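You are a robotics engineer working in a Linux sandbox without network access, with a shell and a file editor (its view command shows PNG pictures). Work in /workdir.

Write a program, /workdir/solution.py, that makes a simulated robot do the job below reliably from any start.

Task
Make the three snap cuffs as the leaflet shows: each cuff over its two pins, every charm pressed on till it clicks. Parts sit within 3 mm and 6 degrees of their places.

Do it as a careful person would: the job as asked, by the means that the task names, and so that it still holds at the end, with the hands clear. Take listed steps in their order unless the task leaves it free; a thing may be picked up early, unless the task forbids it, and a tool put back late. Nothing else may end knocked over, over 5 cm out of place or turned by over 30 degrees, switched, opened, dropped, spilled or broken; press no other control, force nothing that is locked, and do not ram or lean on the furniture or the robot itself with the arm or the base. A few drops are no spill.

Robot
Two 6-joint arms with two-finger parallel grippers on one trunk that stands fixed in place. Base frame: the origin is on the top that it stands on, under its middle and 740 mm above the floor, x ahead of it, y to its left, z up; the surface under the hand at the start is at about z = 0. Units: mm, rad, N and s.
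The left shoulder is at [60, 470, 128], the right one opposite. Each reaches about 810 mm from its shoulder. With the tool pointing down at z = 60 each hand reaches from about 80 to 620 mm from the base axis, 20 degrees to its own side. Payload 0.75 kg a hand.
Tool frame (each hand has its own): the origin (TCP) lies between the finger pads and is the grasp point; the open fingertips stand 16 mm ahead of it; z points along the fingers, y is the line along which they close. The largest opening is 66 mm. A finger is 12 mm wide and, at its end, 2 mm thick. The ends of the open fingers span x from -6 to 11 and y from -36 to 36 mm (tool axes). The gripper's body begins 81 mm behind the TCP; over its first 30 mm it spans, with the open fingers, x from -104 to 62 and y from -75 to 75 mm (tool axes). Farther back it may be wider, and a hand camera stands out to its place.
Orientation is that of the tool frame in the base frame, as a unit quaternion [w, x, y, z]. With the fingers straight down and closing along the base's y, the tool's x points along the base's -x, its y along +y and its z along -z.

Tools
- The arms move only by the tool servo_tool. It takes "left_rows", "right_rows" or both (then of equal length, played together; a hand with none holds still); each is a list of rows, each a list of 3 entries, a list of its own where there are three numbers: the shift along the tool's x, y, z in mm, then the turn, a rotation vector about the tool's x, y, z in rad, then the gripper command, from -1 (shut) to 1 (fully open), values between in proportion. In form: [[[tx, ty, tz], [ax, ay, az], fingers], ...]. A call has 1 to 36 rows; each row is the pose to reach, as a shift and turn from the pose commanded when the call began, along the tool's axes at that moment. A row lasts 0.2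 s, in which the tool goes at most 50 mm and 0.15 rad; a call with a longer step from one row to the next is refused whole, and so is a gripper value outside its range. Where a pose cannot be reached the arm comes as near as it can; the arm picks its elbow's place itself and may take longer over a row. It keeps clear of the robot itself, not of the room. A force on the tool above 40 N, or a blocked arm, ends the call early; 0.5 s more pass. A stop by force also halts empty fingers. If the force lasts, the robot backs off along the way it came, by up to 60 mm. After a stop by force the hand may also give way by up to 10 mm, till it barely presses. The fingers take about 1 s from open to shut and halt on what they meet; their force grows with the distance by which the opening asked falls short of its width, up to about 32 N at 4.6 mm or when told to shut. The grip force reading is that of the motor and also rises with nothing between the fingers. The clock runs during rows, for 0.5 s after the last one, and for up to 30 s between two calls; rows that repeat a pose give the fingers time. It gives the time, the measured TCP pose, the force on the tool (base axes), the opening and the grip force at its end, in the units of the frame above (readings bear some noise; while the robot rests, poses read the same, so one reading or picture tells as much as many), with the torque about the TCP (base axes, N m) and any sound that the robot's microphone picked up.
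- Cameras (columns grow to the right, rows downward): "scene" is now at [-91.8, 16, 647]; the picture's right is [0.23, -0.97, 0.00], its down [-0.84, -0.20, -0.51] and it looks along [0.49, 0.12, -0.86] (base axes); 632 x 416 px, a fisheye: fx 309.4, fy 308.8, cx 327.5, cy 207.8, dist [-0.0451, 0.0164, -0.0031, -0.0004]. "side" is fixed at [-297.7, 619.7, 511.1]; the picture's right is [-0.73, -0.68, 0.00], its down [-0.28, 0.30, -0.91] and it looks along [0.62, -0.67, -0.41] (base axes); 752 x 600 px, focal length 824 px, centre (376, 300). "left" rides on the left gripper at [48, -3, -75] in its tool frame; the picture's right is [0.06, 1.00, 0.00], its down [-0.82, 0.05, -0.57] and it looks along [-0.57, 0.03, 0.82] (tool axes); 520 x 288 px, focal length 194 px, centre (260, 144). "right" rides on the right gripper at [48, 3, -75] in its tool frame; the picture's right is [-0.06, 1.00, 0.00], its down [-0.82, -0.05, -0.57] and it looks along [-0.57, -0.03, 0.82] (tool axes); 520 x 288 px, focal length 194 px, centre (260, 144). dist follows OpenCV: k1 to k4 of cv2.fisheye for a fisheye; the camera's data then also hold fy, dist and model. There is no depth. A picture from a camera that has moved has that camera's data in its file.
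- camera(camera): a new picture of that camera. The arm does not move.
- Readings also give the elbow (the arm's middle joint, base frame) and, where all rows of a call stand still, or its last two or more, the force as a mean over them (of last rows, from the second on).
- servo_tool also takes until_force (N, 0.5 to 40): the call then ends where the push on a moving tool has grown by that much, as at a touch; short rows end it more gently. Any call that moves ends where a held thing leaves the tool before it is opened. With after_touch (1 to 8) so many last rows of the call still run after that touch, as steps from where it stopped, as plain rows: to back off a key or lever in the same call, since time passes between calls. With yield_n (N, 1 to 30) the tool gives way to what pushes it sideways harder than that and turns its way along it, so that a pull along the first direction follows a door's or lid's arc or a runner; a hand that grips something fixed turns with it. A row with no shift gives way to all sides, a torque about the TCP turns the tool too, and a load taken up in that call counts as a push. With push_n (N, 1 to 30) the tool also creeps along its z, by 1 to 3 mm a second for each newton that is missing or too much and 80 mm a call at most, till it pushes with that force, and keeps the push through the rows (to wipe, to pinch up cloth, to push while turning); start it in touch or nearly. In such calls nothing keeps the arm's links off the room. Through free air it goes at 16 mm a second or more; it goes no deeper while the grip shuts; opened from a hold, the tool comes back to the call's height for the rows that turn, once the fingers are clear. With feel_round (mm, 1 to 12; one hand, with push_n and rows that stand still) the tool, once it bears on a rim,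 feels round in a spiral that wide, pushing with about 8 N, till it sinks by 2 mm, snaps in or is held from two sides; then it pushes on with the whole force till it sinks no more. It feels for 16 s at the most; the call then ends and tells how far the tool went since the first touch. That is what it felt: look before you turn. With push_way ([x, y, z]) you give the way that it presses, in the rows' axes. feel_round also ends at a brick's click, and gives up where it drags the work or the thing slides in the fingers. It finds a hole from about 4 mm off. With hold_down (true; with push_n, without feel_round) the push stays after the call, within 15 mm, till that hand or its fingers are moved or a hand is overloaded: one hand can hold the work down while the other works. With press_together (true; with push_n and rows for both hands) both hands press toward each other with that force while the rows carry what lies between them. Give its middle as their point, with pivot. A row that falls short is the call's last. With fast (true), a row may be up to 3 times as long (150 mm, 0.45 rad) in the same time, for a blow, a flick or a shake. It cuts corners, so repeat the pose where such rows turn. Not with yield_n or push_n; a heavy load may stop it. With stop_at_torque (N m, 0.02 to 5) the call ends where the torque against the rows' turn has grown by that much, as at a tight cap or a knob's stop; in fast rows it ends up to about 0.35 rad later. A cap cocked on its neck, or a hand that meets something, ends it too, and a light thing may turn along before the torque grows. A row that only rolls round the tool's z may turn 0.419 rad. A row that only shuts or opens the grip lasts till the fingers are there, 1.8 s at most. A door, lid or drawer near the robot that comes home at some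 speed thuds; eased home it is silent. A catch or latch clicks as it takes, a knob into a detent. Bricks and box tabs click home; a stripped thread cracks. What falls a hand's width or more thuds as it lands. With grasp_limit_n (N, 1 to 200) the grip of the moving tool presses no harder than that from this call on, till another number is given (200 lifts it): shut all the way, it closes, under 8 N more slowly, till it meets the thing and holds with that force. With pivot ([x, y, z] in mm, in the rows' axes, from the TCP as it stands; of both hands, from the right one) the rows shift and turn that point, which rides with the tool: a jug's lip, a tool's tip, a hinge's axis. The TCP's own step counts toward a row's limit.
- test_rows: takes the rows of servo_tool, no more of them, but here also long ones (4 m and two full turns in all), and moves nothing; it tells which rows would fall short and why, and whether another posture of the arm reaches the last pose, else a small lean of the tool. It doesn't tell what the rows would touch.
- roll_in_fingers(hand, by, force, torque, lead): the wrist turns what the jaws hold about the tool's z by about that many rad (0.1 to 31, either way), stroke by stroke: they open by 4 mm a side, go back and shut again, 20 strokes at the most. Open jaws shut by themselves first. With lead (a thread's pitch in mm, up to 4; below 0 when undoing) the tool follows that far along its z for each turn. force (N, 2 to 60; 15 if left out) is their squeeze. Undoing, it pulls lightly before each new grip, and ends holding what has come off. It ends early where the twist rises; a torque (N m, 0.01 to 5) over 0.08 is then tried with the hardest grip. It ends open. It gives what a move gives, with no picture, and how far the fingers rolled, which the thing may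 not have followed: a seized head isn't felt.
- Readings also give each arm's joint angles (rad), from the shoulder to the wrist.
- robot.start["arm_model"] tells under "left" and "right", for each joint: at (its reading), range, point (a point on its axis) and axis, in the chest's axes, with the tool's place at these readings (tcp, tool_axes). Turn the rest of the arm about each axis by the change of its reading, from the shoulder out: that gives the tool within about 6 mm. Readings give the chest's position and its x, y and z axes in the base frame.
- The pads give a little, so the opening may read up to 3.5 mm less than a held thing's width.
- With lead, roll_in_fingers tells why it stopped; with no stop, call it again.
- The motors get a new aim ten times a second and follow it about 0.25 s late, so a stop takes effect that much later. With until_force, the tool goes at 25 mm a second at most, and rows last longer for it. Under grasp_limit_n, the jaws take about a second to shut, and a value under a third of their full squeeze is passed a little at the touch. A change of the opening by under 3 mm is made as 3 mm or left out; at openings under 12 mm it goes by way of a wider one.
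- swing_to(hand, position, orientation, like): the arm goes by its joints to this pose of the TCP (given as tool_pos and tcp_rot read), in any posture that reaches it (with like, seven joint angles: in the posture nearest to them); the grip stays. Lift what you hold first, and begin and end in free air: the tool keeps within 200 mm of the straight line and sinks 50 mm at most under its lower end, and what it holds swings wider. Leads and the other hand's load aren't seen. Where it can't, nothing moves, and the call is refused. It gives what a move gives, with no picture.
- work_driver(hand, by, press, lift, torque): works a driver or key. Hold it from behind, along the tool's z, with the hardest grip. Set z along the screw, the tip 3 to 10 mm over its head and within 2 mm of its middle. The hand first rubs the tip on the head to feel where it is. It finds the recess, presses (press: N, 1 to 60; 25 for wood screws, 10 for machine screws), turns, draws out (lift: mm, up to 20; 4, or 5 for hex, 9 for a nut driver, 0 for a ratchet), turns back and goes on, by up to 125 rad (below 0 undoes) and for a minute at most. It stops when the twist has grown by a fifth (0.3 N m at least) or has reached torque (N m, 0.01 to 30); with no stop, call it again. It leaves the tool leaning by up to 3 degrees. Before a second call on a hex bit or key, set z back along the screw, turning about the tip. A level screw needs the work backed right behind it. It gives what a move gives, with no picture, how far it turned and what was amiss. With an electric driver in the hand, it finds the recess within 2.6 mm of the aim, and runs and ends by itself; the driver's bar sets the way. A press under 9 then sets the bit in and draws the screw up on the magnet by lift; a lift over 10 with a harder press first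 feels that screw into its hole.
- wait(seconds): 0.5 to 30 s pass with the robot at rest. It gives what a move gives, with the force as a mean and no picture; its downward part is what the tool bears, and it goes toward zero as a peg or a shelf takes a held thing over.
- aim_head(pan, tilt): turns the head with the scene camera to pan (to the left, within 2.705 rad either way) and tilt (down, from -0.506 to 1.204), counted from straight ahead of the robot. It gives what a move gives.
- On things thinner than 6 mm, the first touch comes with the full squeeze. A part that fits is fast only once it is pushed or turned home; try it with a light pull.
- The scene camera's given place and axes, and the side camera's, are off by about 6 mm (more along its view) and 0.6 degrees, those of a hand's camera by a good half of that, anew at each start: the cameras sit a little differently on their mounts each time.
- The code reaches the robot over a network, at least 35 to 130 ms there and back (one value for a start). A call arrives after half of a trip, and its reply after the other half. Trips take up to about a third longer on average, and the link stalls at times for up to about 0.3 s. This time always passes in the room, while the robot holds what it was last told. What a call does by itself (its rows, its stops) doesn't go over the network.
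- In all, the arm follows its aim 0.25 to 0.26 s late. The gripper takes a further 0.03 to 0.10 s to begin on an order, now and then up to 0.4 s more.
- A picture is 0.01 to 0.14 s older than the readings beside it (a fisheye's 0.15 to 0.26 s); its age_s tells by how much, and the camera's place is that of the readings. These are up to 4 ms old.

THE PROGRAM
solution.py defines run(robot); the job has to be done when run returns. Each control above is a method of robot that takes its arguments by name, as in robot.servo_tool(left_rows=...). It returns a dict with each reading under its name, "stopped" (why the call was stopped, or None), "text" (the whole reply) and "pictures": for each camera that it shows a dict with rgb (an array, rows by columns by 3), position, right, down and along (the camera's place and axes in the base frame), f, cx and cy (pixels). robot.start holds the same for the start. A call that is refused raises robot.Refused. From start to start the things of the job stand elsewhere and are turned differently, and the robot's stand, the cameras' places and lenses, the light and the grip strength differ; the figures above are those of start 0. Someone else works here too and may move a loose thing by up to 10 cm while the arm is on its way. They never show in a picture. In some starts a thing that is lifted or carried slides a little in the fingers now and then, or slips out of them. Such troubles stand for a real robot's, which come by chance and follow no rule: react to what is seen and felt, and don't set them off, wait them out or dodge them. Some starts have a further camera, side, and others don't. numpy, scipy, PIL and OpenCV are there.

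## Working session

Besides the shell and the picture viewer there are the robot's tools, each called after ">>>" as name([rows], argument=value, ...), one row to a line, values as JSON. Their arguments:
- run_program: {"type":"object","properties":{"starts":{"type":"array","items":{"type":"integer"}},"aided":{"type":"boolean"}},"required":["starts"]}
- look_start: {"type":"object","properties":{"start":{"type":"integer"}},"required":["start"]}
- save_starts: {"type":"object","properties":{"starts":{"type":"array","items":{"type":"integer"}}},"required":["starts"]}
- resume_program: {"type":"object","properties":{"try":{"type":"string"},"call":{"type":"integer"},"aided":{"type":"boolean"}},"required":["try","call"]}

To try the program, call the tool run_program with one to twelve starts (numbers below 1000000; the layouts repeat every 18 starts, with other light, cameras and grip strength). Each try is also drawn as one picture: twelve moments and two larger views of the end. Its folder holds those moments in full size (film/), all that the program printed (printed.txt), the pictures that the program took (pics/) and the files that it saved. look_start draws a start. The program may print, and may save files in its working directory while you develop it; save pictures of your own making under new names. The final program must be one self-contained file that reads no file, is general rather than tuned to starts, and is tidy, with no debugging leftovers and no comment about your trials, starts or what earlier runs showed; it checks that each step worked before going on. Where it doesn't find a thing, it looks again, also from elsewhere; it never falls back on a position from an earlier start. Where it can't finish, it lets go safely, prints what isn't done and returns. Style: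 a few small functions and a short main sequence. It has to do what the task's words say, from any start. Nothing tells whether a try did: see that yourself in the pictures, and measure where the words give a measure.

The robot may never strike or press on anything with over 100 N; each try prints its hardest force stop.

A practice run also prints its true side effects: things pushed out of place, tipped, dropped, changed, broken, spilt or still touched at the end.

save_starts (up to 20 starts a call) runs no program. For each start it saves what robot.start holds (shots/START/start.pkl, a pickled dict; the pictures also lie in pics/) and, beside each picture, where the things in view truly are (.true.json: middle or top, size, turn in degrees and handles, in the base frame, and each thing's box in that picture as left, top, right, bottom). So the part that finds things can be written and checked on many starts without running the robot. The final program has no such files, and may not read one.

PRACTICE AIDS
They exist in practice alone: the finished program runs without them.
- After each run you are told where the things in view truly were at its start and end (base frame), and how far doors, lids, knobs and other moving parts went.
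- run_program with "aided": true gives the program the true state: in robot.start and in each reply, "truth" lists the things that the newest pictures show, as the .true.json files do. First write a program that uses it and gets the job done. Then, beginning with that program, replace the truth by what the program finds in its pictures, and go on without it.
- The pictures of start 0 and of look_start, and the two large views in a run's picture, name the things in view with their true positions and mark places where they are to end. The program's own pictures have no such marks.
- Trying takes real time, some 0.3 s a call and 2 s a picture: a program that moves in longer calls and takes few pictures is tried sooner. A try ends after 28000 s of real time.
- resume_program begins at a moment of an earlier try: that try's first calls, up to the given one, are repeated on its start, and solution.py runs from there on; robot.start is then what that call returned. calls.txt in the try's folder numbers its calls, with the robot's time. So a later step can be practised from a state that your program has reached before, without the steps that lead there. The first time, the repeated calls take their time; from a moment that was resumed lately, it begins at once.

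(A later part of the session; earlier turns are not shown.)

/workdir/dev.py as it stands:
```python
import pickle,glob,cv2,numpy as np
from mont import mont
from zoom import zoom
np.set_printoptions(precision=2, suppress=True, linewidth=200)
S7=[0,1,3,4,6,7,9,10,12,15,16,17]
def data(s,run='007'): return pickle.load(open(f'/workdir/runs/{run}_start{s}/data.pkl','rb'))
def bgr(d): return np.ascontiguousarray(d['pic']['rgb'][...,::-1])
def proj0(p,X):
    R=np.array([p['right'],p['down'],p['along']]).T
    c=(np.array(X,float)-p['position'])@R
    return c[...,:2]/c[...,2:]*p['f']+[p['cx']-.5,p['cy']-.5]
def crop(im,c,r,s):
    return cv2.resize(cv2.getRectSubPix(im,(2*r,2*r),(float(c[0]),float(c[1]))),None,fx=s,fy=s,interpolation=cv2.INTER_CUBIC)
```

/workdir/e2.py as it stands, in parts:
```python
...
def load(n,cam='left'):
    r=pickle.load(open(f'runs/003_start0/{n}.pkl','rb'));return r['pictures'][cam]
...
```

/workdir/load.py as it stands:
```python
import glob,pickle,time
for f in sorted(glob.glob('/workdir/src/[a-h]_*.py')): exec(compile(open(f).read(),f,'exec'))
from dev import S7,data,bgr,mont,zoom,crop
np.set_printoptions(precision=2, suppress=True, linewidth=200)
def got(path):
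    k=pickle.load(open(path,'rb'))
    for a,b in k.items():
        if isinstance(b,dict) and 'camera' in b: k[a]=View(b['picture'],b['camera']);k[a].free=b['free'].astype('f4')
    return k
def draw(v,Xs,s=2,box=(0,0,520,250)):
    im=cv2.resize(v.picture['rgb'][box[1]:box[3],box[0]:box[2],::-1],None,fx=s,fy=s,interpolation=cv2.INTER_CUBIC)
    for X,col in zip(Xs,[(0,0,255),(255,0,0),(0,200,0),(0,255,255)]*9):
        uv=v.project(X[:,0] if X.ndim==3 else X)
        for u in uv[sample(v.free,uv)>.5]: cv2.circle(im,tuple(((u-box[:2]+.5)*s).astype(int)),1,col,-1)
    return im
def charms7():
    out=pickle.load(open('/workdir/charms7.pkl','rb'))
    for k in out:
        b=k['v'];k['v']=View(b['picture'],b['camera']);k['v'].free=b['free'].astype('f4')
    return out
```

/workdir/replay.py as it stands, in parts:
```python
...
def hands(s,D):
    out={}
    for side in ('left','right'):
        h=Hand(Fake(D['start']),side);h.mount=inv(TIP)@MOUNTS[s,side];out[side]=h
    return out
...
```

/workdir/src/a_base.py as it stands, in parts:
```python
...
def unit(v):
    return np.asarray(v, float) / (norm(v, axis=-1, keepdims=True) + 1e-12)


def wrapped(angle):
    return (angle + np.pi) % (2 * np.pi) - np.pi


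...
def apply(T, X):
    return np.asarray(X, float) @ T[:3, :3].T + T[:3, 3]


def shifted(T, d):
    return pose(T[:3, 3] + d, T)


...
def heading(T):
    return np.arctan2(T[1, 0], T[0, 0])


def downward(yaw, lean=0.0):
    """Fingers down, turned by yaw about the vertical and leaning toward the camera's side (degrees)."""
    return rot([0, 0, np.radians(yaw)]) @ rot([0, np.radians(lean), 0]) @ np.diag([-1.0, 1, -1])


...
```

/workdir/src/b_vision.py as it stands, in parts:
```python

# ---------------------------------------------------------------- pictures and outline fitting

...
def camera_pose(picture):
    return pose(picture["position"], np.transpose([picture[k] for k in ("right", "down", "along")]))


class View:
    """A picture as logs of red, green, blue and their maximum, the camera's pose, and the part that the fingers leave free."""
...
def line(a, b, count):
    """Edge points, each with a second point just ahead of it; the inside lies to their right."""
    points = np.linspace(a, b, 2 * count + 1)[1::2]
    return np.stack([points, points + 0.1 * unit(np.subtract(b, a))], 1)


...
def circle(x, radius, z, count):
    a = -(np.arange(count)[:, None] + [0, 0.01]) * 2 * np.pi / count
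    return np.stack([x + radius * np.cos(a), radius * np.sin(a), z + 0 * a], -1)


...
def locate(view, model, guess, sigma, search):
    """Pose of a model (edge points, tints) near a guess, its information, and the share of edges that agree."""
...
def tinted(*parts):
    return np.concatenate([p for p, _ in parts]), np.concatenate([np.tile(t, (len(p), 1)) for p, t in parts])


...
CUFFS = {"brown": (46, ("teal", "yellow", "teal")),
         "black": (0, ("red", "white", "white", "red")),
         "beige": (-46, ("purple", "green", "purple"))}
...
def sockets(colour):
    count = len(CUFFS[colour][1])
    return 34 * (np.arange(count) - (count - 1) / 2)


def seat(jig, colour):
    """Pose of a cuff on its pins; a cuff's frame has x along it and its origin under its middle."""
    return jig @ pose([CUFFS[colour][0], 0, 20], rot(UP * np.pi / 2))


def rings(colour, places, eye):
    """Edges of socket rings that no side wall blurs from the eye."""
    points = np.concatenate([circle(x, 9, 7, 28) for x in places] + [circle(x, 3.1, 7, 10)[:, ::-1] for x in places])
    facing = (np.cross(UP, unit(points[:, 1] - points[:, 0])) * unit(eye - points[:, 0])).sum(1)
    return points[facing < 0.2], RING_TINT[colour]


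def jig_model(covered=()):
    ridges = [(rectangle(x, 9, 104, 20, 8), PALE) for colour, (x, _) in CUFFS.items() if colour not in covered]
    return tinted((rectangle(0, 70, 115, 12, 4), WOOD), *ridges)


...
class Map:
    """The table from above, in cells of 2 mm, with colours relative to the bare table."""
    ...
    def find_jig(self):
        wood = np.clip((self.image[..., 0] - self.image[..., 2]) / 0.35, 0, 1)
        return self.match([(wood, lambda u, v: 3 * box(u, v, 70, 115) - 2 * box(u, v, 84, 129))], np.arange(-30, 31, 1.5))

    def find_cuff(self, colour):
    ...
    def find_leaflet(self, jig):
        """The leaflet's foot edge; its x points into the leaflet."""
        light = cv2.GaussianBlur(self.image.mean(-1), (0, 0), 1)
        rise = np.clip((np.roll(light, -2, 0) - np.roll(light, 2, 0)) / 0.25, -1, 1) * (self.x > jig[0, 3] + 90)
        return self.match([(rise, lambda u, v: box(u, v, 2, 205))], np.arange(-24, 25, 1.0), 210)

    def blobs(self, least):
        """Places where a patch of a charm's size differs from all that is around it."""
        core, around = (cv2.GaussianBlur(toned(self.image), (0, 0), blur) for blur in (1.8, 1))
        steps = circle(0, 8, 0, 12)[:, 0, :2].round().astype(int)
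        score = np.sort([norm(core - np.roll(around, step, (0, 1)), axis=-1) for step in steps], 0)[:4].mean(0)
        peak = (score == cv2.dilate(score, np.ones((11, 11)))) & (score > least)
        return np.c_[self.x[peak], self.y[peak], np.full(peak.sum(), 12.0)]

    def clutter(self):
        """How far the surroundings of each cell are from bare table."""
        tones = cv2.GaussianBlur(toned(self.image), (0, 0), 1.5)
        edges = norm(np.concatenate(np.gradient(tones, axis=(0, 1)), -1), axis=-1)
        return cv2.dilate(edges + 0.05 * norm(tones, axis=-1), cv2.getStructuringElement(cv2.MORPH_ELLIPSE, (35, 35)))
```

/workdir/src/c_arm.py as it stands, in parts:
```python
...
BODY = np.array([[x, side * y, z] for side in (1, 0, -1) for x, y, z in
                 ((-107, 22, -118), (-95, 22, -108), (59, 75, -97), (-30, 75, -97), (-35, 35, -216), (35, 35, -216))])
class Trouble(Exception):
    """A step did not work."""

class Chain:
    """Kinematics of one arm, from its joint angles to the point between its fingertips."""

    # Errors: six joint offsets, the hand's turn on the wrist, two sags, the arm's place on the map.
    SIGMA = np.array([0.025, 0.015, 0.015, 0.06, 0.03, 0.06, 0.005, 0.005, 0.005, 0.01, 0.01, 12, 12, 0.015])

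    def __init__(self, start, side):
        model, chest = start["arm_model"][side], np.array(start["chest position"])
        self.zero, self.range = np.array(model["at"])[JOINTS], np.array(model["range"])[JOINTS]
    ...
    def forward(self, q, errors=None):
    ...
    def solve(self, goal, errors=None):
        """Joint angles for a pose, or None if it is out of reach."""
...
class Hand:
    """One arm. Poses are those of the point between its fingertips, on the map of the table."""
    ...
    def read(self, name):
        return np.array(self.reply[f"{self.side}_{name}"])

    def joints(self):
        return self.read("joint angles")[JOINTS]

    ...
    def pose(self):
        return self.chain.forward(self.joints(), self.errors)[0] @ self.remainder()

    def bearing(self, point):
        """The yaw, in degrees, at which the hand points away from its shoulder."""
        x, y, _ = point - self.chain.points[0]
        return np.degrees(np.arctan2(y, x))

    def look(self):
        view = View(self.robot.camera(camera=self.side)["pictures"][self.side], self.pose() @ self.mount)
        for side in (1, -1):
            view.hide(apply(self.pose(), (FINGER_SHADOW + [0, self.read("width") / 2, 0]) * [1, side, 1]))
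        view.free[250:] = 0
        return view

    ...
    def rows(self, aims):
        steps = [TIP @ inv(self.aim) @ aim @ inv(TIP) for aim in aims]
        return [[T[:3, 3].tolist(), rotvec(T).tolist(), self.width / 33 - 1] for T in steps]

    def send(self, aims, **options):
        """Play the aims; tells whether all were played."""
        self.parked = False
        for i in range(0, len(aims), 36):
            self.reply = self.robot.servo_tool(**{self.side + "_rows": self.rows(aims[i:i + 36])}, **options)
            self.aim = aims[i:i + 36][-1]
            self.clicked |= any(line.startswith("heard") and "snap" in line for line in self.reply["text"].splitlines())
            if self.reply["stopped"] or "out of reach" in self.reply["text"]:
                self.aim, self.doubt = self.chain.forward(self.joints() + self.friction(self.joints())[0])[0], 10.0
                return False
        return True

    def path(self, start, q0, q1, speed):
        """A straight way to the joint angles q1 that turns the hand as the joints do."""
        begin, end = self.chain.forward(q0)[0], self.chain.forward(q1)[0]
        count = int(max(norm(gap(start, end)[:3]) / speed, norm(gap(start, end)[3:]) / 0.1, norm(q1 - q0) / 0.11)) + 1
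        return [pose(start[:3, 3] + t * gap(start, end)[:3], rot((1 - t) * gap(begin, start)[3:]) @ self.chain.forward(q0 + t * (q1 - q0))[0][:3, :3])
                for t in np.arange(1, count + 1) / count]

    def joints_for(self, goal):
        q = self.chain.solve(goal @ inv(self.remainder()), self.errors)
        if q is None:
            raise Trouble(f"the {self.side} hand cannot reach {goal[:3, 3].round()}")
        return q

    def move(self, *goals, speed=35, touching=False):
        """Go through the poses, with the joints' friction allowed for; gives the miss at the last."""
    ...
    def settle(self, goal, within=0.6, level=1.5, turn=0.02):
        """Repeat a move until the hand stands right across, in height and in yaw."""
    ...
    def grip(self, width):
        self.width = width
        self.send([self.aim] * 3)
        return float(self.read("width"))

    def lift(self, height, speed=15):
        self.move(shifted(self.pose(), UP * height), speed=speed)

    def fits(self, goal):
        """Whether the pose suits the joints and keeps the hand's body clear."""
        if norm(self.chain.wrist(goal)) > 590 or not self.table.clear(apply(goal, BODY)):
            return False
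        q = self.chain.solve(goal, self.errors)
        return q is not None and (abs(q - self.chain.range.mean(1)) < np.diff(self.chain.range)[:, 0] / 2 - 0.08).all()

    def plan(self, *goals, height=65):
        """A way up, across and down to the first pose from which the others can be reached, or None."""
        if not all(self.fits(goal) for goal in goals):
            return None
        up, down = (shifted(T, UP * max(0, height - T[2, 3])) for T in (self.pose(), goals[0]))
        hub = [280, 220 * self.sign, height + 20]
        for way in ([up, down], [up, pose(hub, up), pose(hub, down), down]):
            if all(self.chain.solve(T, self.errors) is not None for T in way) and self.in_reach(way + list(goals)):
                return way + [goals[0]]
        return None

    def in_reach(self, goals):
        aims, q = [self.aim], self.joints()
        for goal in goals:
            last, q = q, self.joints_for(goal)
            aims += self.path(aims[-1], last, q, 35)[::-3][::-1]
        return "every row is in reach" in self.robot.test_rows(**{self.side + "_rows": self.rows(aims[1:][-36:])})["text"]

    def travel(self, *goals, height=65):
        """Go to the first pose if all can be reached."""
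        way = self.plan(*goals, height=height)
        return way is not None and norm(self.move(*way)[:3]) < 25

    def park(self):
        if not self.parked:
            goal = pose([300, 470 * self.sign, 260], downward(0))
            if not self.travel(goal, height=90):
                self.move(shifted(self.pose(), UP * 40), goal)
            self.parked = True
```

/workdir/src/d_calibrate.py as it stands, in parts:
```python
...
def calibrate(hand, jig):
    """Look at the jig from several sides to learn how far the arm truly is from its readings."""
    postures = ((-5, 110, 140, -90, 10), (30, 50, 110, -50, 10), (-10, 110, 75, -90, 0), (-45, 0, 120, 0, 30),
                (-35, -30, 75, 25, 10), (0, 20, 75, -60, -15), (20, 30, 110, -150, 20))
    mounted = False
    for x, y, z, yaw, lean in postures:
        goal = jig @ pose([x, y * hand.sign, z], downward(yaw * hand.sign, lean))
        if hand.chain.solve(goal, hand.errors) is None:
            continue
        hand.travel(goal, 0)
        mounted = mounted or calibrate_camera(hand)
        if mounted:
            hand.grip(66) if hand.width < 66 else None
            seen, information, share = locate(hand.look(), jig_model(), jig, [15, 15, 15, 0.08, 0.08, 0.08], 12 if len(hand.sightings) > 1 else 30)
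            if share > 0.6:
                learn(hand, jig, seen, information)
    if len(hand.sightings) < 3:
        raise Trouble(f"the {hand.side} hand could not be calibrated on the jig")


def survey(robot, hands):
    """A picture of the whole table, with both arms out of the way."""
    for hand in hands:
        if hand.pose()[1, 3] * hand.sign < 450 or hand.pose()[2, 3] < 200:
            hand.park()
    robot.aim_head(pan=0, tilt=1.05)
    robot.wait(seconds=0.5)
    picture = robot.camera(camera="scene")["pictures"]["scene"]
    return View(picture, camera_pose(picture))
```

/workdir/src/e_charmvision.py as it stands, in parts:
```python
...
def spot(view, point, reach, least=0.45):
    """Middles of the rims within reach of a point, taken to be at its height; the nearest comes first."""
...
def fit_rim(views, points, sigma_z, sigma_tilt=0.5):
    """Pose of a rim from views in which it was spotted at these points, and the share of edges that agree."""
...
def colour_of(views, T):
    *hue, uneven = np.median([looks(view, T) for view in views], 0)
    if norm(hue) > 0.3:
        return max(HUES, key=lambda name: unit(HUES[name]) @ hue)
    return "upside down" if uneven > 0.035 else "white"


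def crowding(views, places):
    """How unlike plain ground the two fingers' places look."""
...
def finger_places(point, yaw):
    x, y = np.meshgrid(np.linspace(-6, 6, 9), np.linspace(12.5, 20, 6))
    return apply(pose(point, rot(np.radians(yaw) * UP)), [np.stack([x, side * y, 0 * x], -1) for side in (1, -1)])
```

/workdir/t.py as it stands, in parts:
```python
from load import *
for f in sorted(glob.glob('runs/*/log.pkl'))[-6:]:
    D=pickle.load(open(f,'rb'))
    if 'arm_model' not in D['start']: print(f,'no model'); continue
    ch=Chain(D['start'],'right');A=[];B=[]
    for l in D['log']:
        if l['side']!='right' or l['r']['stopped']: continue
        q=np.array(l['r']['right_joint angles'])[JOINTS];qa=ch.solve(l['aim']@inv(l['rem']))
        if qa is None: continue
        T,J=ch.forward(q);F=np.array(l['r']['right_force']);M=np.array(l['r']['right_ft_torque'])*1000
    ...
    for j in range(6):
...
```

```bash
cd /workdir; sed -i "s/\[-6:\]/[-2:]/" t.py; python t.py
```

```text
runs/015_start4/log.pkl 96
  j 0 rad/Nm -0.0005 off -0.0020 range -1.43 0.63 res 0.0032
  j 1 rad/Nm -0.0011 off -0.0282 range -8.54 3.17 res 0.0111
  j 2 rad/Nm -0.0022 off 0.0130 range -6.37 4.8 res 0.0075
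  j 3 rad/Nm -0.0092 off 0.0014 range -0.41 0.35 res 0.0028
  j 4 rad/Nm 0.0020 off -0.0096 range -2.79 2.41 res 0.0069
  j 5 rad/Nm 0.0064 off -0.0012 range -0.08 0.06 res 0.0038
runs/019_start4/log.pkl 167
  j 0 rad/Nm -0.0008 off -0.0016 range -1.7 0.96 res 0.0019
  j 1 rad/Nm -0.0017 off -0.0219 range -6.86 2.96 res 0.0069
  j 2 rad/Nm -0.0014 off 0.0115 range -6.82 4.63 res 0.0061
  j 3 rad/Nm -0.0032 off 0.0050 range -0.41 0.62 res 0.0031
  j 4 rad/Nm 0.0003 off -0.0069 range -3.37 2.73 res 0.0055
  j 5 rad/Nm -0.0305 off -0.0050 range -0.07 0.05 res 0.0035
```

```bash
cd /workdir; cat > t.py <<'E'
from load import *
A=[];B=[]
for f in sorted(glob.glob('runs/*/log.pkl'))[-2:]:
    D=pickle.load(open(f,'rb'))
    ch=Chain(D['start'],'right');last=None
    for l in D['log']:
        if l['side']!='right' or l['r']['stopped']: last=None;continue
        q=np.array(l['r']['right_joint angles'])[JOINTS];qa=ch.solve(l['aim'])
        if qa is None: continue
        T,J=ch.forward(q);F=np.array(l['r']['right_force']);M=np.array(l['r']['right_ft_torque'])*1000
        M=M+np.cross(-T[:3,:3]@TIP[:3,3],F)
        cur=(J.T@np.r_[F,M]/1000,qa-q,l['aim'][:3,3],F,T[:3,3])
        if last is not None and norm((cur[2]-last[2])[:2])<.01 and cur[2][2]<last[2][2]-1:
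            A.append(cur[0]-last[0]);B.append(cur[1]-last[1]);print((cur[2]-last[2])[2].round(1),F,cur[4]-last[4],A[-1],B[-1]*1000)
        last=cur
A,B=np.array(A),np.array(B)
print((A*B).sum(0)/(A*A).sum(0)*1000)
E
python t.py | tail -42
```

```text
-3.0 [6.  8.4 3.3] [ 0.56  0.97 -0.91] [-0.25 -1.64 -2.53 -0.1  -1.34  0.01] [ 0.    3.36  0.53 -0.13  3.11  0.27]
-3.0 [4.  5.9 4.7] [0.49 0.45 0.11] [ 0.15 -0.51  0.46  0.07  0.56  0.04] [ 0.    3.44  4.41  0.87 -4.84  0.27]
-3.0 [ 6.3  9.6 10.9] [ 0.93 -0.53 -0.81] [ 0.04 -3.69 -3.18 -0.07 -0.99 -0.01] [ 2.    4.51 -0.71 -0.13 -0.79  0.27]
-3.0 [ 5.   7.2 13.1] [ 0.44  0.01 -0.49] [-0.06 -0.89  0.17 -0.02  0.53 -0.04] [ 0.    3.58  2.17  1.87 -3.75  0.27]
-3.0 [ 4.3  4.9 15.5] [-0.05 -0.06  0.24] [-0.4  -1.08 -0.07 -0.13  0.4   0.03] [ 0.    5.65  1.06 -0.14 -4.7   0.27]
-3.0 [ 3.3  2.  12.2] [ 0.44  0.79 -1.45] [-0.33  1.98  1.84 -0.15  0.62 -0.07] [ 0.    3.72 -2.06 -0.14  5.34  0.27]
-3.0 [1.  1.5 0.4] [ 0.3  -0.16  0.02] [ 0.17 -0.87  0.1   0.01  0.64 -0.02] [ 0.    3.61  4.2   1.63 -7.8   0.57]
-3.0 [2.6 4.  1.4] [0.38 0.73 0.27] [-0.1  -0.67 -1.05 -0.01 -0.46  0.04] [ 0.    3.68  4.09 -0.37 -3.75  0.58]
-3.6 [6.2 9.7 8.4] [ 0.68  0.4  -0.97] [ 0.32 -4.59 -5.08  0.05 -2.09 -0.02] [ 0.    4.12  1.3   1.9  -0.42  0.22]
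-4.1 [ 0.3 -0.9  4.8] [-0.33  0.2  -0.01] [-0.45 -2.14 -2.04 -0.23 -0.48 -0.06] [  0.     4.67   5.91  -2.13 -10.58   0.28]
-1.5 [0.7 0.9 6.3] [0.22 0.36 0.06] [ 0.35 -0.91 -0.92  0.1  -0.33 -0.01] [ 0.    1.75  2.12 -0.05 -1.87  0.1 ]
-1.8 [2.6 3.6 4.2] [0. 0. 0.] [-0.03  0.06 -0.39 -0.06  0.01 -0.  ] [ 0.    2.05  2.54 -0.05 -4.59  0.12]
-1.5 [2.7 5.9 6.3] [-0.33 -0.52 -0.64] [ 0.65 -1.14 -1.07  0.16 -0.29 -0.03] [ 0.    1.76  0.12 -0.05 -3.88  0.1 ]
-5.1 [-3.4 -5.   2.6] [-0.22 -0.37 -0.06] [ 0.04 -1.14 -0.81 -0.    0.29  0.02] [  0.     5.87   7.29  -0.16 -15.16   0.34]
-2.6 [0.7 1.1 6.5] [0.55 0.91 0.16] [-0.1  -2.74 -3.34 -0.05 -1.55  0.  ] [ 0.    3.11  3.62 -0.09 -1.73  0.18]
-5.5 [ 5.9  7.7 10.9] [ 1.01  0.95 -0.88] [-0.28 -7.79 -9.73 -0.07 -4.14  0.01] [ 0.    6.4   3.93  1.84 -2.33  0.35]
-3.5 [3.  1.9 5.5] [0.22 0.37 0.06] [-1.02 -2.31 -2.92 -0.41 -1.04 -0.01] [ 0.    4.05  5.13 -0.11 -7.18  0.24]
-1.5 [2.  1.8 8.6] [-0.43  0.05 -0.58] [ 0.4  -1.64 -0.81  0.19  0.02  0.04] [ 0.    1.75  0.13 -2.05 -1.87  0.1 ]
-5.1 [4.  4.5 5.6] [-0.27 -0.06 -0.57] [-0.91 -3.57 -4.43 -0.31 -1.62  0.03] [  0.     5.93   5.25  -1.15 -11.17   0.32]
-1.5 [6.1 9.7 8.3] [0.33 0.55 0.1 ] [ 0.58 -1.9  -2.41  0.16 -1.13 -0.02] [ 0.    1.79  2.08 -0.05 -0.87  0.09]
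-5.0 [0.7 0.2 4. ] [-0.11 -0.19  1.03] [-0.48 -2.1  -2.01 -0.24 -0.3  -0.03] [  0.     7.81   7.16  -0.17 -14.97   0.37]
-1.5 [4.2 7.  6.4] [0.55 0.91 0.16] [ 0.39 -1.98 -2.99  0.1  -1.6  -0.01] [ 0.    1.83  2.14 -0.05  1.04  0.11]
-2.2 [0.8 0.7 4.8] [0. 0. 0.] [-0.41 -0.67 -0.64 -0.11  0.01 -0.  ] [ 0.    2.54  3.25 -0.07 -5.79  0.15]
-1.5 [1.3 3.  5.1] [0. 0. 0.] [ 0.46 -0.2  -0.58  0.09 -0.3  -0.02] [ 0.    1.73  2.15 -0.05 -3.88  0.1 ]
-1.5 [3.2 4.9 7.6] [0.78 1.27 0.23] [-0.28 -1.58 -1.54 -0.08 -0.58 -0.02] [ 0.    1.75  2.12 -0.05  3.13  0.1 ]
-1.5 [2.2 4.3 4.5] [-0.32 -0.51 -0.64] [ 0.14 -0.21 -0.36  0.01 -0.14 -0.05] [ 0.    1.69  0.21 -0.05 -3.9   0.1 ]
-1.5 [2.5 4.8 5.4] [0. 0. 0.] [-0.05 -0.42 -0.33 -0.01 -0.01  0.05] [ 0.    1.71  2.18 -0.05 -3.88  0.1 ]
-1.5 [4.6 5.7 6. ] [0.33 0.55 0.1 ] [-0.67 -0.45 -0.69 -0.22 -0.35 -0.04] [ 0.    1.73  2.15 -0.05 -0.87  0.1 ]
-1.5 [1.3 2.  6.1] [0.22 0.37 0.07] [0.4  0.35 1.36 0.13 0.95 0.04] [ 0.    1.74  2.12 -0.05 -1.86  0.1 ]
-4.0 [4.  9.6 5.6] [-0.15  0.48 -0.23] [ 0.91 -2.98 -3.59  0.25 -1.44 -0.01] [ 0.    4.67  4.72 -2.13 -7.38  2.28]
-1.5 [6.5 9.1 7.2] [0.44 0.73 0.14] [-1.24 -0.91 -0.74 -0.38 -0.19 -0.04] [ 0.    1.78  2.09 -0.05  0.13  0.1 ]
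-3.0 [-0.4 -0.7  3.9] [0. 0. 0.] [ 0.09 -0.83 -1.43  0.03 -0.46 -0.03] [ 0.    3.48  4.31 -0.1  -7.79  0.22]
-1.6 [-0.1  0.1  6. ] [0. 0. 0.] [ 0.04 -1.15 -0.84  0.07 -0.16  0.05] [ 0.    1.9   2.27 -0.06 -4.17  0.12]
-1.5 [2.4 4.2 7.9] [ 0.44  0.76 -0.4 ] [ 0.04 -1.49 -2.04 -0.01 -1.05  0.  ] [ 0.    1.79  0.08 -0.05  3.14  0.11]
-2.7 [-4.4 -7.7  2.3] [0. 0. 0.] [ 0.26  0.63  1.46  0.05  1.01 -0.04] [ 0.    3.05  3.94 -0.09 -6.99  0.19]
-2.8 [4.8 4.8 5.8] [0.56 0.91 0.16] [-0.52 -2.82 -5.16 -0.25 -2.76 -0.01] [ 0.    3.29  4.06 -0.09 -2.35  0.2 ]
-1.5 [0.3 1.7 6. ] [ 0.01  0.03 -0.54] [1.14 0.28 1.34 0.39 0.94 0.01] [ 0.    1.76  0.1  -0.05 -0.86  0.11]
-1.5 [4.3 8.5 9.6] [0.67 1.09 0.21] [ 0.13 -2.62 -3.39  0.12 -1.65  0.07] [ 0.    1.78  2.07 -0.05  2.16  0.11]
-5.8 [5.2 7.4 6.5] [ 1.79  2.21 -0.12] [-0.94 -4.04 -5.08 -0.33 -2.36  0.01] [0.   6.11 7.21 1.83 0.69 0.4 ]
-1.5 [4.8 5.9 7.4] [0.11 0.19 0.03] [-0.26 -0.34  0.16 -0.08  0.3  -0.  ] [ 0.    1.63  2.32 -0.05 -2.95 -1.9 ]
-1.5 [ 7.  10.4 11.7] [0.13 0.24 0.01] [ 0.31 -2.68 -2.75  0.09 -1.08  0.  ] [ 0.    3.65 -1.71 -0.05  2.06  0.1 ]
[ 0.01 -1.3  -0.79 -0.3   0.67  1.29]
```

```bash
cd /workdir; python - <<'E'
import re
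s=open('src/c_arm.py').read()
s=s.replace('''        if not all(self.fits(goal) for goal in goals):
            return None
        up, down''','''        if not all(self.fits(goal) for goal in goals):
            return None
        for hand in self.table.hands:
            if hand is not self and not parking:
                hand.park()
        up, down''')
i=s.index('    def plan(')
s=s[:i]+'''    def in_reach(self, goals):
        """Whether the way through the poses is clear of the table's things and of the robot itself."""
        aims, q, start = [self.aim], self.joints(), self.pose()
        for goal in goals:
            last, q = q, self.chain.solve(goal, self.errors)
            if q is None:
                return False
            between = [pose(start[:3, 3] + t * gap(start, goal)[:3], self.chain.forward(last + t * (q - last), self.errors)[0]) for t in (0.25, 0.5, 0.75)]
            if norm(q - last) > 0.5 and not all(self.table.clear(apply(T, BODY), -8) for T in between):
                return False
            aims, start = aims + self.path(aims[-1], last, q, 35)[::-3][::-1], goal
        return "every row is in reach" in self.robot.test_rows(**{self.side + "_rows": self.rows(aims[1:][-36:])})["text"]

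    def travel(self, *goals, height=55):
        """Go up, across and down to the first pose, if all the poses can be reached."""
        up, down = (shifted(T, UP * max(0, height - T[2, 3])) for T in (self.pose(), goals[0]))
        hub = [280, 220 * self.sign, height + 20]
        for way in ([up, down], [up, pose(hub, up), pose(hub, down), down]):
            if self.in_reach(way + list(goals)):
                if norm(self.move(*way, goals[0])[:3]) > 20 or self.reply["stopped"]:
                    raise Trouble(f"the {self.side} hand was stopped on its way")
                return True
        return False

    def park(self):
        if not self.parked:
            goal = pose([300, 470 * self.sign, 260], downward(0))
            if not self.travel(goal, height=90):
                self.move(shifted(self.pose(), UP * 40), goal)
            self.parked = True
'''
s=s.replace('''    def send(self, aims, **options):
        """Play the aims; tells whether all were played."""''','''    def listen(self, reply):
        self.clicked |= any(line.startswith("heard") and "snap" in line for line in reply.get("text", "").splitlines())
        return reply

    def send(self, aims):
        """Play the aims; tells whether all were played."""''')
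s=s.replace('''            self.reply = self.robot.servo_tool(**{self.side + "_rows": self.rows(aims[i:i + 36])}, **options)
''','''            self.reply = self.listen(self.robot.servo_tool(**{self.side + "_rows": self.rows(aims[i:i + 36])}))
''')
s=s.replace('''            self.clicked |= any(line.startswith("heard") and "snap" in line for line in self.reply["text"].splitlines())
''','')
s=s.replace('View(self.robot.camera(camera=self.side)["pictures"]','View(self.listen(self.robot.camera(camera=self.side))["pictures"]')
open('src/c_arm.py','w').write(s)

s=open('src/d_calibrate.py').read()
s=s[:s.index('\n\ndef survey')]
s=s.replace('''        if hand.chain.solve(goal, hand.errors) is None:
            continue
        hand.travel(goal, 0)
''','''        if not hand.fits(goal) or not hand.travel(goal, height=0):
            continue
''')
open('src/d_calibrate.py','w').write(s)
E
cat > src/f_table.py <<'E'


# ---------------------------------------------------------------- the table

class Charm:
    """A charm, or a patch of the scene that may be one."""

    def __init__(self, frame, tone, colour=None, views=()):
        self.frame, self.point, self.tone, self.colour, self.views = frame, frame[:3, 3], tone, colour, views

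    def unlikeness(self, colour):
        if self.colour is not None:
            return -9 if self.colour == colour else 0 if self.colour == "upside down" else 9
        hue = self.tone - self.tone.mean()
        if colour == "white":
            return norm(hue) - self.tone.mean()
        return norm(np.cross(hue, unit(HUES[colour]))) - hue @ unit(HUES[colour]) - 0.1 * self.tone.mean()


class Table:
    """What has been seen on the table, and the two hands that work on it."""

    def __init__(self, robot):
        self.robot, self.jig, self.leaflet, self.scene = robot, None, None, None
        self.hands = [Hand(robot, side, self) for side in ("right", "left")]
        self.charms, self.laid = [], []

    def survey(self, pan=0.0, least=0.3):
        """Picture the whole table with both arms out of the way, and list what may be charms."""
        for hand in self.hands:
            hand.park()
        self.robot.aim_head(pan=pan, tilt=1.05)
        self.robot.wait(seconds=0.5)
        picture = self.robot.camera(camera="scene")["pictures"]["scene"]
        self.scene = View(picture, camera_pose(picture))
        top = Map(self.scene, 10)
        jig, score = top.find_jig()
        if self.jig is None:
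            if score < 0.6:
                raise Trouble("the jig was not found")
            self.jig, self.leaflet = jig, Map(self.scene, 0).find_leaflet(jig)[0]
        self.charms = [Charm(pose(point), tone) for point, tone in zip(*top.blobs(least)) if self.is_free(point)]

    def is_free(self, point):
        """Whether a loose charm can lie at the point: in reach, and not on a tab or a socket."""
        x, y, _ = apply(inv(self.jig), point)
        fixed = [(0, 126), (0, -126)] + [(CUFFS[colour][0], place) for colour in self.laid for place in sockets(colour)]
        into = apply(inv(self.leaflet), point)
        return (norm(np.subtract(fixed, (x, y)), axis=1).min() > 12 and not (into[0] > -8 and abs(into[1]) < 215)
                and 35 < point[0] < 600 and -530 < y < 200 and norm(point[:2]) > 65 and norm(point[:2] - [60, -470]) > 100)

    def on_jig(self, points, margin):
        return (abs(apply(inv(self.jig), points)[..., :2]) < np.add([70, 115], margin)).all(-1)

    def height(self, points):
        """Height of the jig and its cuffs under the points."""
        x, y = np.moveaxis(abs(apply(inv(self.jig), points)[..., :2]), -1, 0)
        ridge = (np.minimum(x, abs(x - 46)) < (13 if self.laid else 10)) & (y < 105)
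        return np.where(ridge, 26 if self.laid else 20, 12 * self.on_jig(points, 1))

    def clear(self, body, margin=0):
        """Whether points of a hand's body are clear of all that stands on the table."""
        if self.jig is None:
            return True
        into = apply(inv(self.leaflet), body)
        at_leaflet = (into[:, 0] > 0.2 * into[:, 2] - 15 - margin) & (abs(into[:, 1]) < 240)
        return (body[:, 2] > margin + 22 + 20 * self.on_jig(body, 25)).all() and not at_leaflet.any()

    def bare_places(self, hand):
        """Places with nothing around them, the handiest first."""
        top, places = Map(self.scene, 0), []
        cost = 1500 * np.maximum(top.clutter() - 0.03, 0) + np.hypot(top.x - 230, top.y - (100 if hand.sign > 0 else -190))
        for charm in self.charms:
            cost += 500 * (np.hypot(top.x - charm.point[0], top.y - charm.point[1]) < 50)
        for _ in range(5):
            places.append(np.array([top.x.flat[cost.argmin()], top.y.flat[cost.argmin()], 0.0]))
            cost += 500 * (np.hypot(top.x - places[-1][0], top.y - places[-1][1]) < 40)
        return places

    def approach(self, point, leans, poses, cost=lambda hand, yaw, lean: 0, hands=None):
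        """Take a hand to the first of poses(R), in the handiest orientation R that reaches them all."""
        options = []
        for hand, turn, lean in itertools.product(hands or self.hands, range(-135, 136, 15), leans):
            yaw = hand.bearing(point) + turn
            effort = abs(turn) / 250 + abs(lean) / 80 + 0.3 * hand.parked + norm(point - hand.chain.points[0]) / 500
            options.append((effort + cost(hand, yaw, lean), hand, yaw, lean))
        for _, hand, yaw, lean in sorted(options, key=lambda option: option[0]):
            if self.take(hand, poses(downward(yaw, lean))):
                return hand, yaw, lean
        raise Trouble(f"no hand reaches {point.round()}")

    def take(self, hand, goals):
        """Take a hand to the first pose, with the other one out of the way, if it reaches them all."""
        if not all(hand.fits(goal) for goal in goals):
            return False
        self.hands[hand is self.hands[0]].park()
        return hand.travel(*goals)
E
cat > src/g_cuffs.py <<'E'


# ---------------------------------------------------------------- laying cuffs

def find_rings(view, colour, guess, sigma, search, places=None):
    """Pose of a cuff from its socket rings, and the share of their edges that agree."""
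    model = tinted(rings(colour, sockets(colour) if places is None else places, apply(inv(guess), view.camera[:3, 3])))
    return locate(view, model, guess, sigma, search)[::2]


def ends(T):
    return T, T @ pose(R=rot(UP * np.pi))


def pick_cuff(table, colour):
    """Grip a cuff across its middle; gives the hand, the cuff's pose in it and the way round that it is to lie."""
    cuff, score = Map(table.scene, 21).find_cuff(colour)
    if score < 0.4:
        raise Trouble(f"the {colour} cuff was not found")
    cuff = shifted(cuff, UP * 16)
    for hand, lean, way, goal in itertools.product(table.hands[::-1], (0, -12, -24, 15), ends(cuff), ends(seat(table.jig, colour))):
        grasp = pose(-2 * UP, downward(0, lean))
        facing_out = all(abs(wrapped(heading(T) - np.radians(hand.bearing(T[:3, 3])))) < 1.6 for T in (way, goal))
        hand.width = 40
        if facing_out and hand.fits(goal @ grasp) and table.take(hand, [shifted(way @ grasp, UP * 60), way @ grasp]):
            break
    else:
        raise Trouble(f"no hand reaches the {colour} cuff")
    for height, search, within in ((25, 24, 1.5), (0, 8, 1)):
        way, share = find_rings(hand.look(), colour, way, [10, 10, 1.5, 0.01, 0.01, 0.06], search)
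        if share < 0.6:
            raise Trouble(f"the {colour} cuff is not where it was seen")
        hand.settle(shifted(way @ grasp, UP * height), within)
    if not 19 < hand.grip(0) < 27:
        hand.grip(40)
        raise Trouble(f"the {colour} cuff was not gripped")
    held = inv(hand.pose()) @ way
    hand.lift(30)
    return hand, held, inv(seat(table.jig, colour)) @ goal


def lower_cuff(table, hand, colour, held, way_round):
    """Line the held cuff up over its pins and lower it; tells whether it went down onto the ridge."""
    for _ in range(2):
        view = hand.look()
        cuff, share = find_rings(view, colour, hand.pose() @ held, [3, 1, 2, 0.02, 0.05, 0.02], 8)
        jig = locate(view, jig_model(table.laid + [colour]), table.jig, [2, 2, 2, 0.006, 0.006, 0.006], 4)[0]
        held = inv(hand.pose()) @ cuff if share > 0.5 else held
        goal = seat(jig, colour) @ way_round @ inv(held)
        hand.settle(shifted(goal, UP * 12), 0.5, turn=0.004)
    return hand.move(shifted(goal, -UP), speed=2.5, touching=True)[2] > -4.5


def lay_cuff(table, colour):
    hand, held, way_round = pick_cuff(table, colour)
    goal = seat(table.jig, colour) @ way_round @ inv(held)
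    hand.move(shifted(goal, [-40, 40 * hand.sign, 30]), shifted(goal, UP * 25), speed=25)
    for _ in range(4):
        if hand.read("width") < 15:
            raise Trouble(f"the {colour} cuff slipped out")
        if lower_cuff(table, hand, colour, held, way_round):
            break
        hand.lift(12)
    hand.move(hand.pose(), touching=True)
    hand.grip(36)
    hand.lift(40)
    cuff, share = find_rings(hand.look(), colour, seat(table.jig, colour), [4, 4, 4, 0.02, 0.05, 0.04], 6)
    miss = apply(cuff, [[-88, 0, 0], [88, 0, 0]]) - apply(seat(table.jig, colour), [[-88, 0, 0], [88, 0, 0]])
    if share < 0.6 or abs(miss).max() > 5:
        raise Trouble(f"the {colour} cuff is not over its pins")
    table.laid.append(colour)
E
cat > src/h_charms.py <<'E'


# ---------------------------------------------------------------- handling charms

LEANS = (0, -12, -24, 15, 30, -36, 39, -46)
SET_LEANS = (0, -12, -24)
WALL = np.array([0, 0, -3.5])


def inspect(table, point, reach=22):
    """Look at a place from three sides; gives the charm that lies there, or None."""
    table.charms = [charm for charm in table.charms if charm.point is not point]
    hand, yaw, lean = table.approach(point, LEANS, lambda R: [pose(point, R) @ pose([-4, 0, -45])])
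    views, points = [hand.look()], []
    points += [p for p in spot(views[0], point, reach) if table.is_free(p)][:1]
    if not points:
        return None
    for shift in ([-4, 55, -42], [-4, -55, -42], [-40, 0, -42]):
        goal = pose(points[0], downward(yaw, lean)) @ pose(shift)
        if len(views) < 3 and hand.fits(goal) and hand.travel(goal, height=0):
            view = hand.look()
            for p in spot(view, points[0], 10)[:1]:
                views, points = views + [view], points + [p]
    frame, share = fit_rim(views, points, 8 if len(views) > 1 else 1)
    if share < 0.7:
        return None
    if frame[2, 2] > 0.97:
        frame = pose(frame[:3, 3])
    if frame[2, 3] < 12.5:
        frame[2, 3] = 9.5
    charm = Charm(frame, None, colour_of(views, frame), views)
    table.charms = [other for other in table.charms if norm(other.point[:2] - charm.point[:2]) > 16] + [charm]
    return charm


def level_lean(axis):
    """The lean of the hand at which an axis, given in the hand's frame, stands upright."""
    return np.degrees(np.arctan2(axis[0], -axis[2]))


def grasp_pose(frame, R):
    return pose(apply(frame, WALL), R) @ pose([0, 0, 1.5])


def close_on(hand, frame, R):
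    """Lower the open fingers round a charm and grip it; gives its frame in the hand, or None."""
    view = hand.look()
    for point in spot(view, frame[:3, 3], 5, 0.3)[:1]:
        seen, share = fit_rim([view], [point], 0.3, 0.5 if frame[2, 2] < 1 else 0.02)
        goal = grasp_pose(pose(seen[:3, 3], frame), R)
        hand.settle(goal @ pose([0, 0, -12]), 1)
        if hand.move(goal, speed=6)[2] > -4 and norm(hand.settle(goal, 1, 1)) < 2.5:
            if 15.5 < hand.grip(0) < 21:
                held = inv(hand.pose()) @ pose(seen[:3, 3], frame)
                return shifted(held, [0, -apply(held, WALL)[1], 0])
            hand.grip(32)
    hand.lift(20)
    return None


def pick(table, charm, leans=LEANS, cost=lambda hand, yaw, lean: 0, hands=None):
    """Grip a charm by its wall where the fingers have most room; gives the hand and the charm's frame in it."""
    wall, tried = apply(charm.frame, WALL), []

    def trouble(hand, yaw, lean):
        places, axis = finger_places(wall, yaw), downward(yaw, lean).T @ charm.frame[:3, 2]
        blocked = (table.height(places) > wall[2] - 2).mean() + sum(abs(np.sin(np.radians(yaw - y))) < 0.3 for y in tried)
        askew = 8 * abs(axis[1]) + abs(level_lean(axis)) / 80 + 9 * (not -46.5 < level_lean(axis) < 39.5)
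        return 5 * blocked + askew + crowding(charm.views, places) + cost(hand, yaw, lean)

    for _ in range(2):
        hand, yaw, lean = table.approach(wall, leans, lambda R: [grasp_pose(charm.frame, R) @ pose([-3, 0, -26]), grasp_pose(charm.frame, R)], trouble, hands)
        hand.grip(32)
        held = close_on(hand, charm.frame, downward(yaw, lean))
        if held is not None:
            table.charms.remove(charm)
            hand.lift(25)
            return hand, held
        tried.append(yaw)
    raise Trouble("a charm could not be gripped")


def holding(hand):
    if not 15 < hand.read("width") < 21:
        raise Trouble("a charm slipped out")


def set_down(hand, held, wall, R, width=30):
    """Lower the held charm until the middle of its wall is at the point, and open."""
    goal = pose(wall - R @ apply(held, WALL), R)
    hand.move(shifted(goal, UP * 8))
    hand.move(shifted(goal, -UP * 1.5), speed=3, touching=True)
    hand.move(hand.pose(), touching=True)
    hand.grip(width)


def stage(table, hand, held, leans=()):
    """Put the held charm down flat on the bare table, where the hand can take the given leans too."""
    lean = level_lean(held[:3, 2])
    for place in table.bare_places(hand):
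        def poses(R):
            yaw = np.degrees(np.arctan2(-R[0, 1], R[1, 1]))
            return [pose(place + 30 * UP, R)] + [pose(place + 5 * UP, downward(yaw, other)) for other in (lean, *leans)]

        try:
            _, yaw, _ = table.approach(place, [lean], poses, hands=[hand])
        except Unreachable:
            continue
        holding(hand)
        set_down(hand, held, place + 6 * UP, downward(yaw, lean))
        hand.lift(25)
        table.charms.append(Charm(pose(place + 9.5 * UP), np.zeros(3)))
        return table.charms[-1], yaw
    raise Trouble("no room to put a charm down")


def turn_over(table, charm):
    """Turn a charm by quarter turns: grip it leaning forward, set it down leaning back."""
    hand, held = pick(table, charm)
    charm, yaw = stage(table, hand, held, (39, -46))
    forward, back = downward(yaw, 39), downward(yaw, -46)
    hand.width = 32
    hand.move(grasp_pose(charm.frame, forward) @ pose([-3, 0, -26]))
    held = close_on(hand, charm.frame, forward)
    for height in (9.5, 6) * 2:
        if held is None:
            break
        place = apply(hand.pose() @ held, WALL) * [1, 1, 0]
        hand.lift(14)
        set_down(hand, held, place + height * UP, back, 28)
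        wall = apply(hand.pose() @ held, WALL) * [1, 1, 0] + height * UP
        charm.point[:2] = wall[:2]
        hand.move(shifted(hand.pose(), UP * 3), pose(wall + 3 * UP, forward))
        if spot(hand.look(), charm.point, 9, 0.4):
            break
        hand.settle(grasp_pose(pose(wall - WALL), forward), 1, 1)
        held = inv(hand.pose()) @ pose(wall - WALL) if hand.grip(0) > 15 else None
    hand.grip(32)
    hand.lift(25)
    return charm


def fetch(table, colour):
    """Find a charm of this colour, lying face up."""
    for charm in sorted(table.charms, key=lambda c: c.unlikeness(colour)):
        if charm in table.charms and charm.unlikeness(colour) < 9:
            charm = inspect(table, charm.point)
            for _ in range(3):
                if charm and charm.colour == "upside down":
                    charm = inspect(table, turn_over(table, charm).point, 30)
            if charm and charm.colour == colour:
                return charm
    raise Trouble(f"no {colour} charm was found")


def press(hand, most):
    """Push down step by step until it clicks, then ease off."""
    aim, hand.clicked = hand.aim, False
    for _ in range(12):
        if hand.clicked or hand.read("force")[2] > most or not hand.send([shifted(hand.aim, -3 * UP)] * 2):
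            break
    hand.move(hand.pose(), touching=True)
    return hand.clicked


def insert(table, hand, held, colour, index):
    """Put the held charm's stud into a socket and press; tells whether it clicked."""
    cuff, places = seat(table.jig, colour), sockets(colour)[index:]

    def over(R, height):
        return pose(apply(cuff, [places[0], 0, 13.5 + height]) - R @ held[:3, 3], R)

    _, yaw, lean = table.approach(apply(cuff, [places[0], 0, 0]), [level_lean(held[:3, 2])],
                                  lambda R: [over(R, 0) @ pose([-12, 0, -30]), over(R, -3)], hands=[hand])
    holding(hand)
    view = hand.look()
    cuff, share = find_rings(view, colour, cuff, [3, 3, 0.5, 0.003, 0.003, 0.01], 6, places)
    seen, _ = fit_rim([view], [apply(hand.pose(), held[:3, 3])], 0.3, 0.02)
    R = downward(yaw, lean)
    hand.settle(over(R, 5), 0.5)
    hand.move(over(R, -2), speed=2, touching=True)
    press(hand, 22)
    hand.grip(30)
    hand.lift(30)
    return hand.clicked


def set_charm(table, colour, index):
    name, socket = CUFFS[colour][1][index], apply(seat(table.jig, colour), [sockets(colour)[index], 0, 10])

    def reaches(hand, lean):
        return lean in SET_LEANS and hand.fits(pose(socket, downward(hand.bearing(socket), lean)) @ pose([-12, 0, -30]))

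    for _ in range(4):
        charm = fetch(table, name)
        direct = {(hand, lean) for hand in table.hands for lean in SET_LEANS if charm.frame[2, 2] == 1 and charm.point[2] < 10 and reaches(hand, lean)}
        hand, held = pick(table, charm, cost=lambda hand, yaw, lean: 1.5 * ((hand, lean) not in direct))
        if any(hand is other and abs(level_lean(held[:3, 2]) - lean) < 4 for other, lean in direct):
            if insert(table, hand, held, colour, index):
                return
            print("NO CLICK")
            return
        stage(table, hand, held)[0].colour = name
    raise Trouble(f"the {name} charm could not be gripped well")


def clear_jig(table):
    """Take the charms that lie on the jig to the bare table."""
    for patch in [charm for charm in table.charms if table.on_jig(charm.point, 12)]:
        charm = patch in table.charms and inspect(table, patch.point)
        if charm and table.on_jig(charm.point, 0) and charm.point[2] > 14:
            stage(table, *pick(table, charm))[0].colour = charm.colour
E
python - <<'E'
s=open('/workdir/src/c_arm.py').read()
s=s.replace('''class Chain:''','''class Unreachable(Trouble):
    """No posture of the arm suits a place."""


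class Chain:''')
s=s.replace('raise Trouble(f"the {self.side} hand cannot reach','raise Unreachable(f"the {self.side} hand cannot reach')
open('/workdir/src/c_arm.py','w').write(s)
s=open('/workdir/src/f_table.py').read()
s=s.replace('raise Trouble(f"no hand reaches','raise Unreachable(f"no hand reaches')
open('/workdir/src/f_table.py','w').write(s)
s=open('/workdir/src/b_vision.py').read()
s=s.replace('''        """Places where a patch of a charm's size differs from all that is around it."""''','''        """Places and colours of the patches of a charm's size that differ from all that is around them."""''')
s=s.replace('''np.full(peak.sum(), 12.0)]''','''np.full(peak.sum(), 12.0)], cv2.GaussianBlur(self.image, (0, 0), 1.5)[peak]''')
open('/workdir/src/b_vision.py','w').write(s)
E
cat > t.py <<'E'
from load import *
import json
class FR:
    def __init__(s,D): s.start=D['start'];s.pic=D['data'][0]['pic']
    def aim_head(s,**k): pass
    def wait(s,**k): pass
    def camera(s,camera): return {'pictures':{camera:s.pic}}
ims=[]
for s in S7:
    D=data(s);t=Table(FR(D))
    for h in t.hands: h.parked=True
    t0=time.time();t.survey();dt=time.time()-t0
    th={}
    for f in glob.glob(f'shots/{s}/pics/*.true.json'):
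        for x in json.load(open(f))['things']:
            if 'snap charm' in x['name']: th[tuple(x['centre'])]=x
    o=[]
    for c in t.charms:
        k=min(th,key=lambda k:norm(np.array(k[:2])-c.point[:2]));c.true=th[k]['name'].split()[0]+('^' if th[k]['tilt']>90 else '') if norm(np.array(k[:2])-c.point[:2])<20 else '-'
    print(s,'%.1fs'%dt,len(t.charms),'true',sum(c.true!='-' for c in t.charms),'jigFP',sum(c.true=='-' and t.on_jig(c.point,12) for c in t.charms),' | '.join(n[0]+':'+','.join(c.true[:2]+c.true[2:][-1:].strip('abcdefghijklmnopqrstuvwxyz') for c in sorted(t.charms,key=lambda c:c.unlikeness(n))[:4]) for n in list(HUES)+['white']))
    m=Map(t.scene,0);im=np.clip(np.exp(m.image)*110,0,255).astype('u1')[...,::-1].copy();im[...,0][m.clutter()<.03]=230
    px=lambda p:(int((p[1]+560)/2),int(p[0]/2))
    for c in t.charms: cv2.circle(im,px(c.point),8,(0,0,255) if c.true=='-' else (0,255,0),1)
    for h in t.hands:
        for i,p in enumerate(t.bare_places(h)): cv2.putText(im,str(i),(px(p)[0]-3,px(p)[1]+3),0,.35,(0,255,255),1)
    ims.append(im)
cv2.imwrite('v/a.png',np.vstack([np.hstack(ims[i:i+3]) for i in range(0,12,3)]))
E
python t.py
```

```text
0 0.8s 14 true 9 jigFP 1 r:re,re,-,wh | y:ye,-,-,wh | g:gr,wh,-,te | t:te,te,-,wh | p:pu,pu,-,wh | w:wh,-,-,-
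1 0.8s 17 true 10 jigFP 0 r:re,re,-,- | y:ye,-,-,- | g:gr,wh,wh,- | t:te,te,gr,wh | p:pu,pu,wh,wh | w:wh,wh,gr,-
3 0.8s 17 true 4 jigFP 6 r:re,re,-,- | y:-,-,-,- | g:-,-,wh,- | t:-,-,wh,- | p:pu,-,wh,- | w:wh,-,-,-
4 0.7s 22 true 9 jigFP 4 r:re,-,-,- | y:ye,-,-,- | g:gr,wh,wh,- | t:te,te,wh,wh | p:pu,wh,wh,- | w:wh,wh,-,-
6 0.7s 13 true 10 jigFP 0 r:re,re,-,wh | y:ye,-,-,wh | g:gr,wh,-,wh | t:te,te,wh,wh | p:pu,pu,wh,wh | w:wh,wh,-,-
7 0.9s 14 true 10 jigFP 0 r:re,re,-,wh | y:ye,-,wh,- | g:wh,-,wh,gr^ | t:te,te,wh,wh | p:pu,pu,wh,wh | w:wh,wh,gr^,-
9 0.9s 11 true 10 jigFP 1 r:re,-,re^,wh | y:ye,-,re^,wh | g:gr,wh,re^,wh^ | t:te,te,wh,wh^ | p:pu,pu,re^,wh^ | w:wh,wh^,re^,pu
10 1.0s 17 true 10 jigFP 1 r:re,-,-,- | y:ye,-,-,- | g:gr,-,-,wh | t:te,te,wh,re^ | p:pu,pu,wh,wh | w:wh,wh,re^,-
12 0.9s 15 true 10 jigFP 1 r:re,re,-,- | y:ye,-,-,- | g:gr,-,-,wh | t:te,te,gr,wh | p:pu,wh,wh,- | w:wh,wh,pu^,-
15 1.0s 18 true 11 jigFP 6 r:re,re,-,- | y:ye,-,-,- | g:gr,wh,wh,- | t:te,te,wh,wh | p:pu,pu,wh,wh | w:wh,wh,-,pu
16 0.8s 22 true 10 jigFP 9 r:re,re,-,- | y:ye,-,-,- | g:gr,wh,wh,- | t:te,te,wh,wh | p:pu,wh,wh,- | w:wh,wh,-,-
17 0.9s 11 true 10 jigFP 0 r:re,re,wh,wh | y:wh,wh,ye^,re | g:gr,wh,wh,ye^ | t:te,te,ye^,wh | p:pu,pu,wh,wh | w:wh,wh,ye^,-
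```

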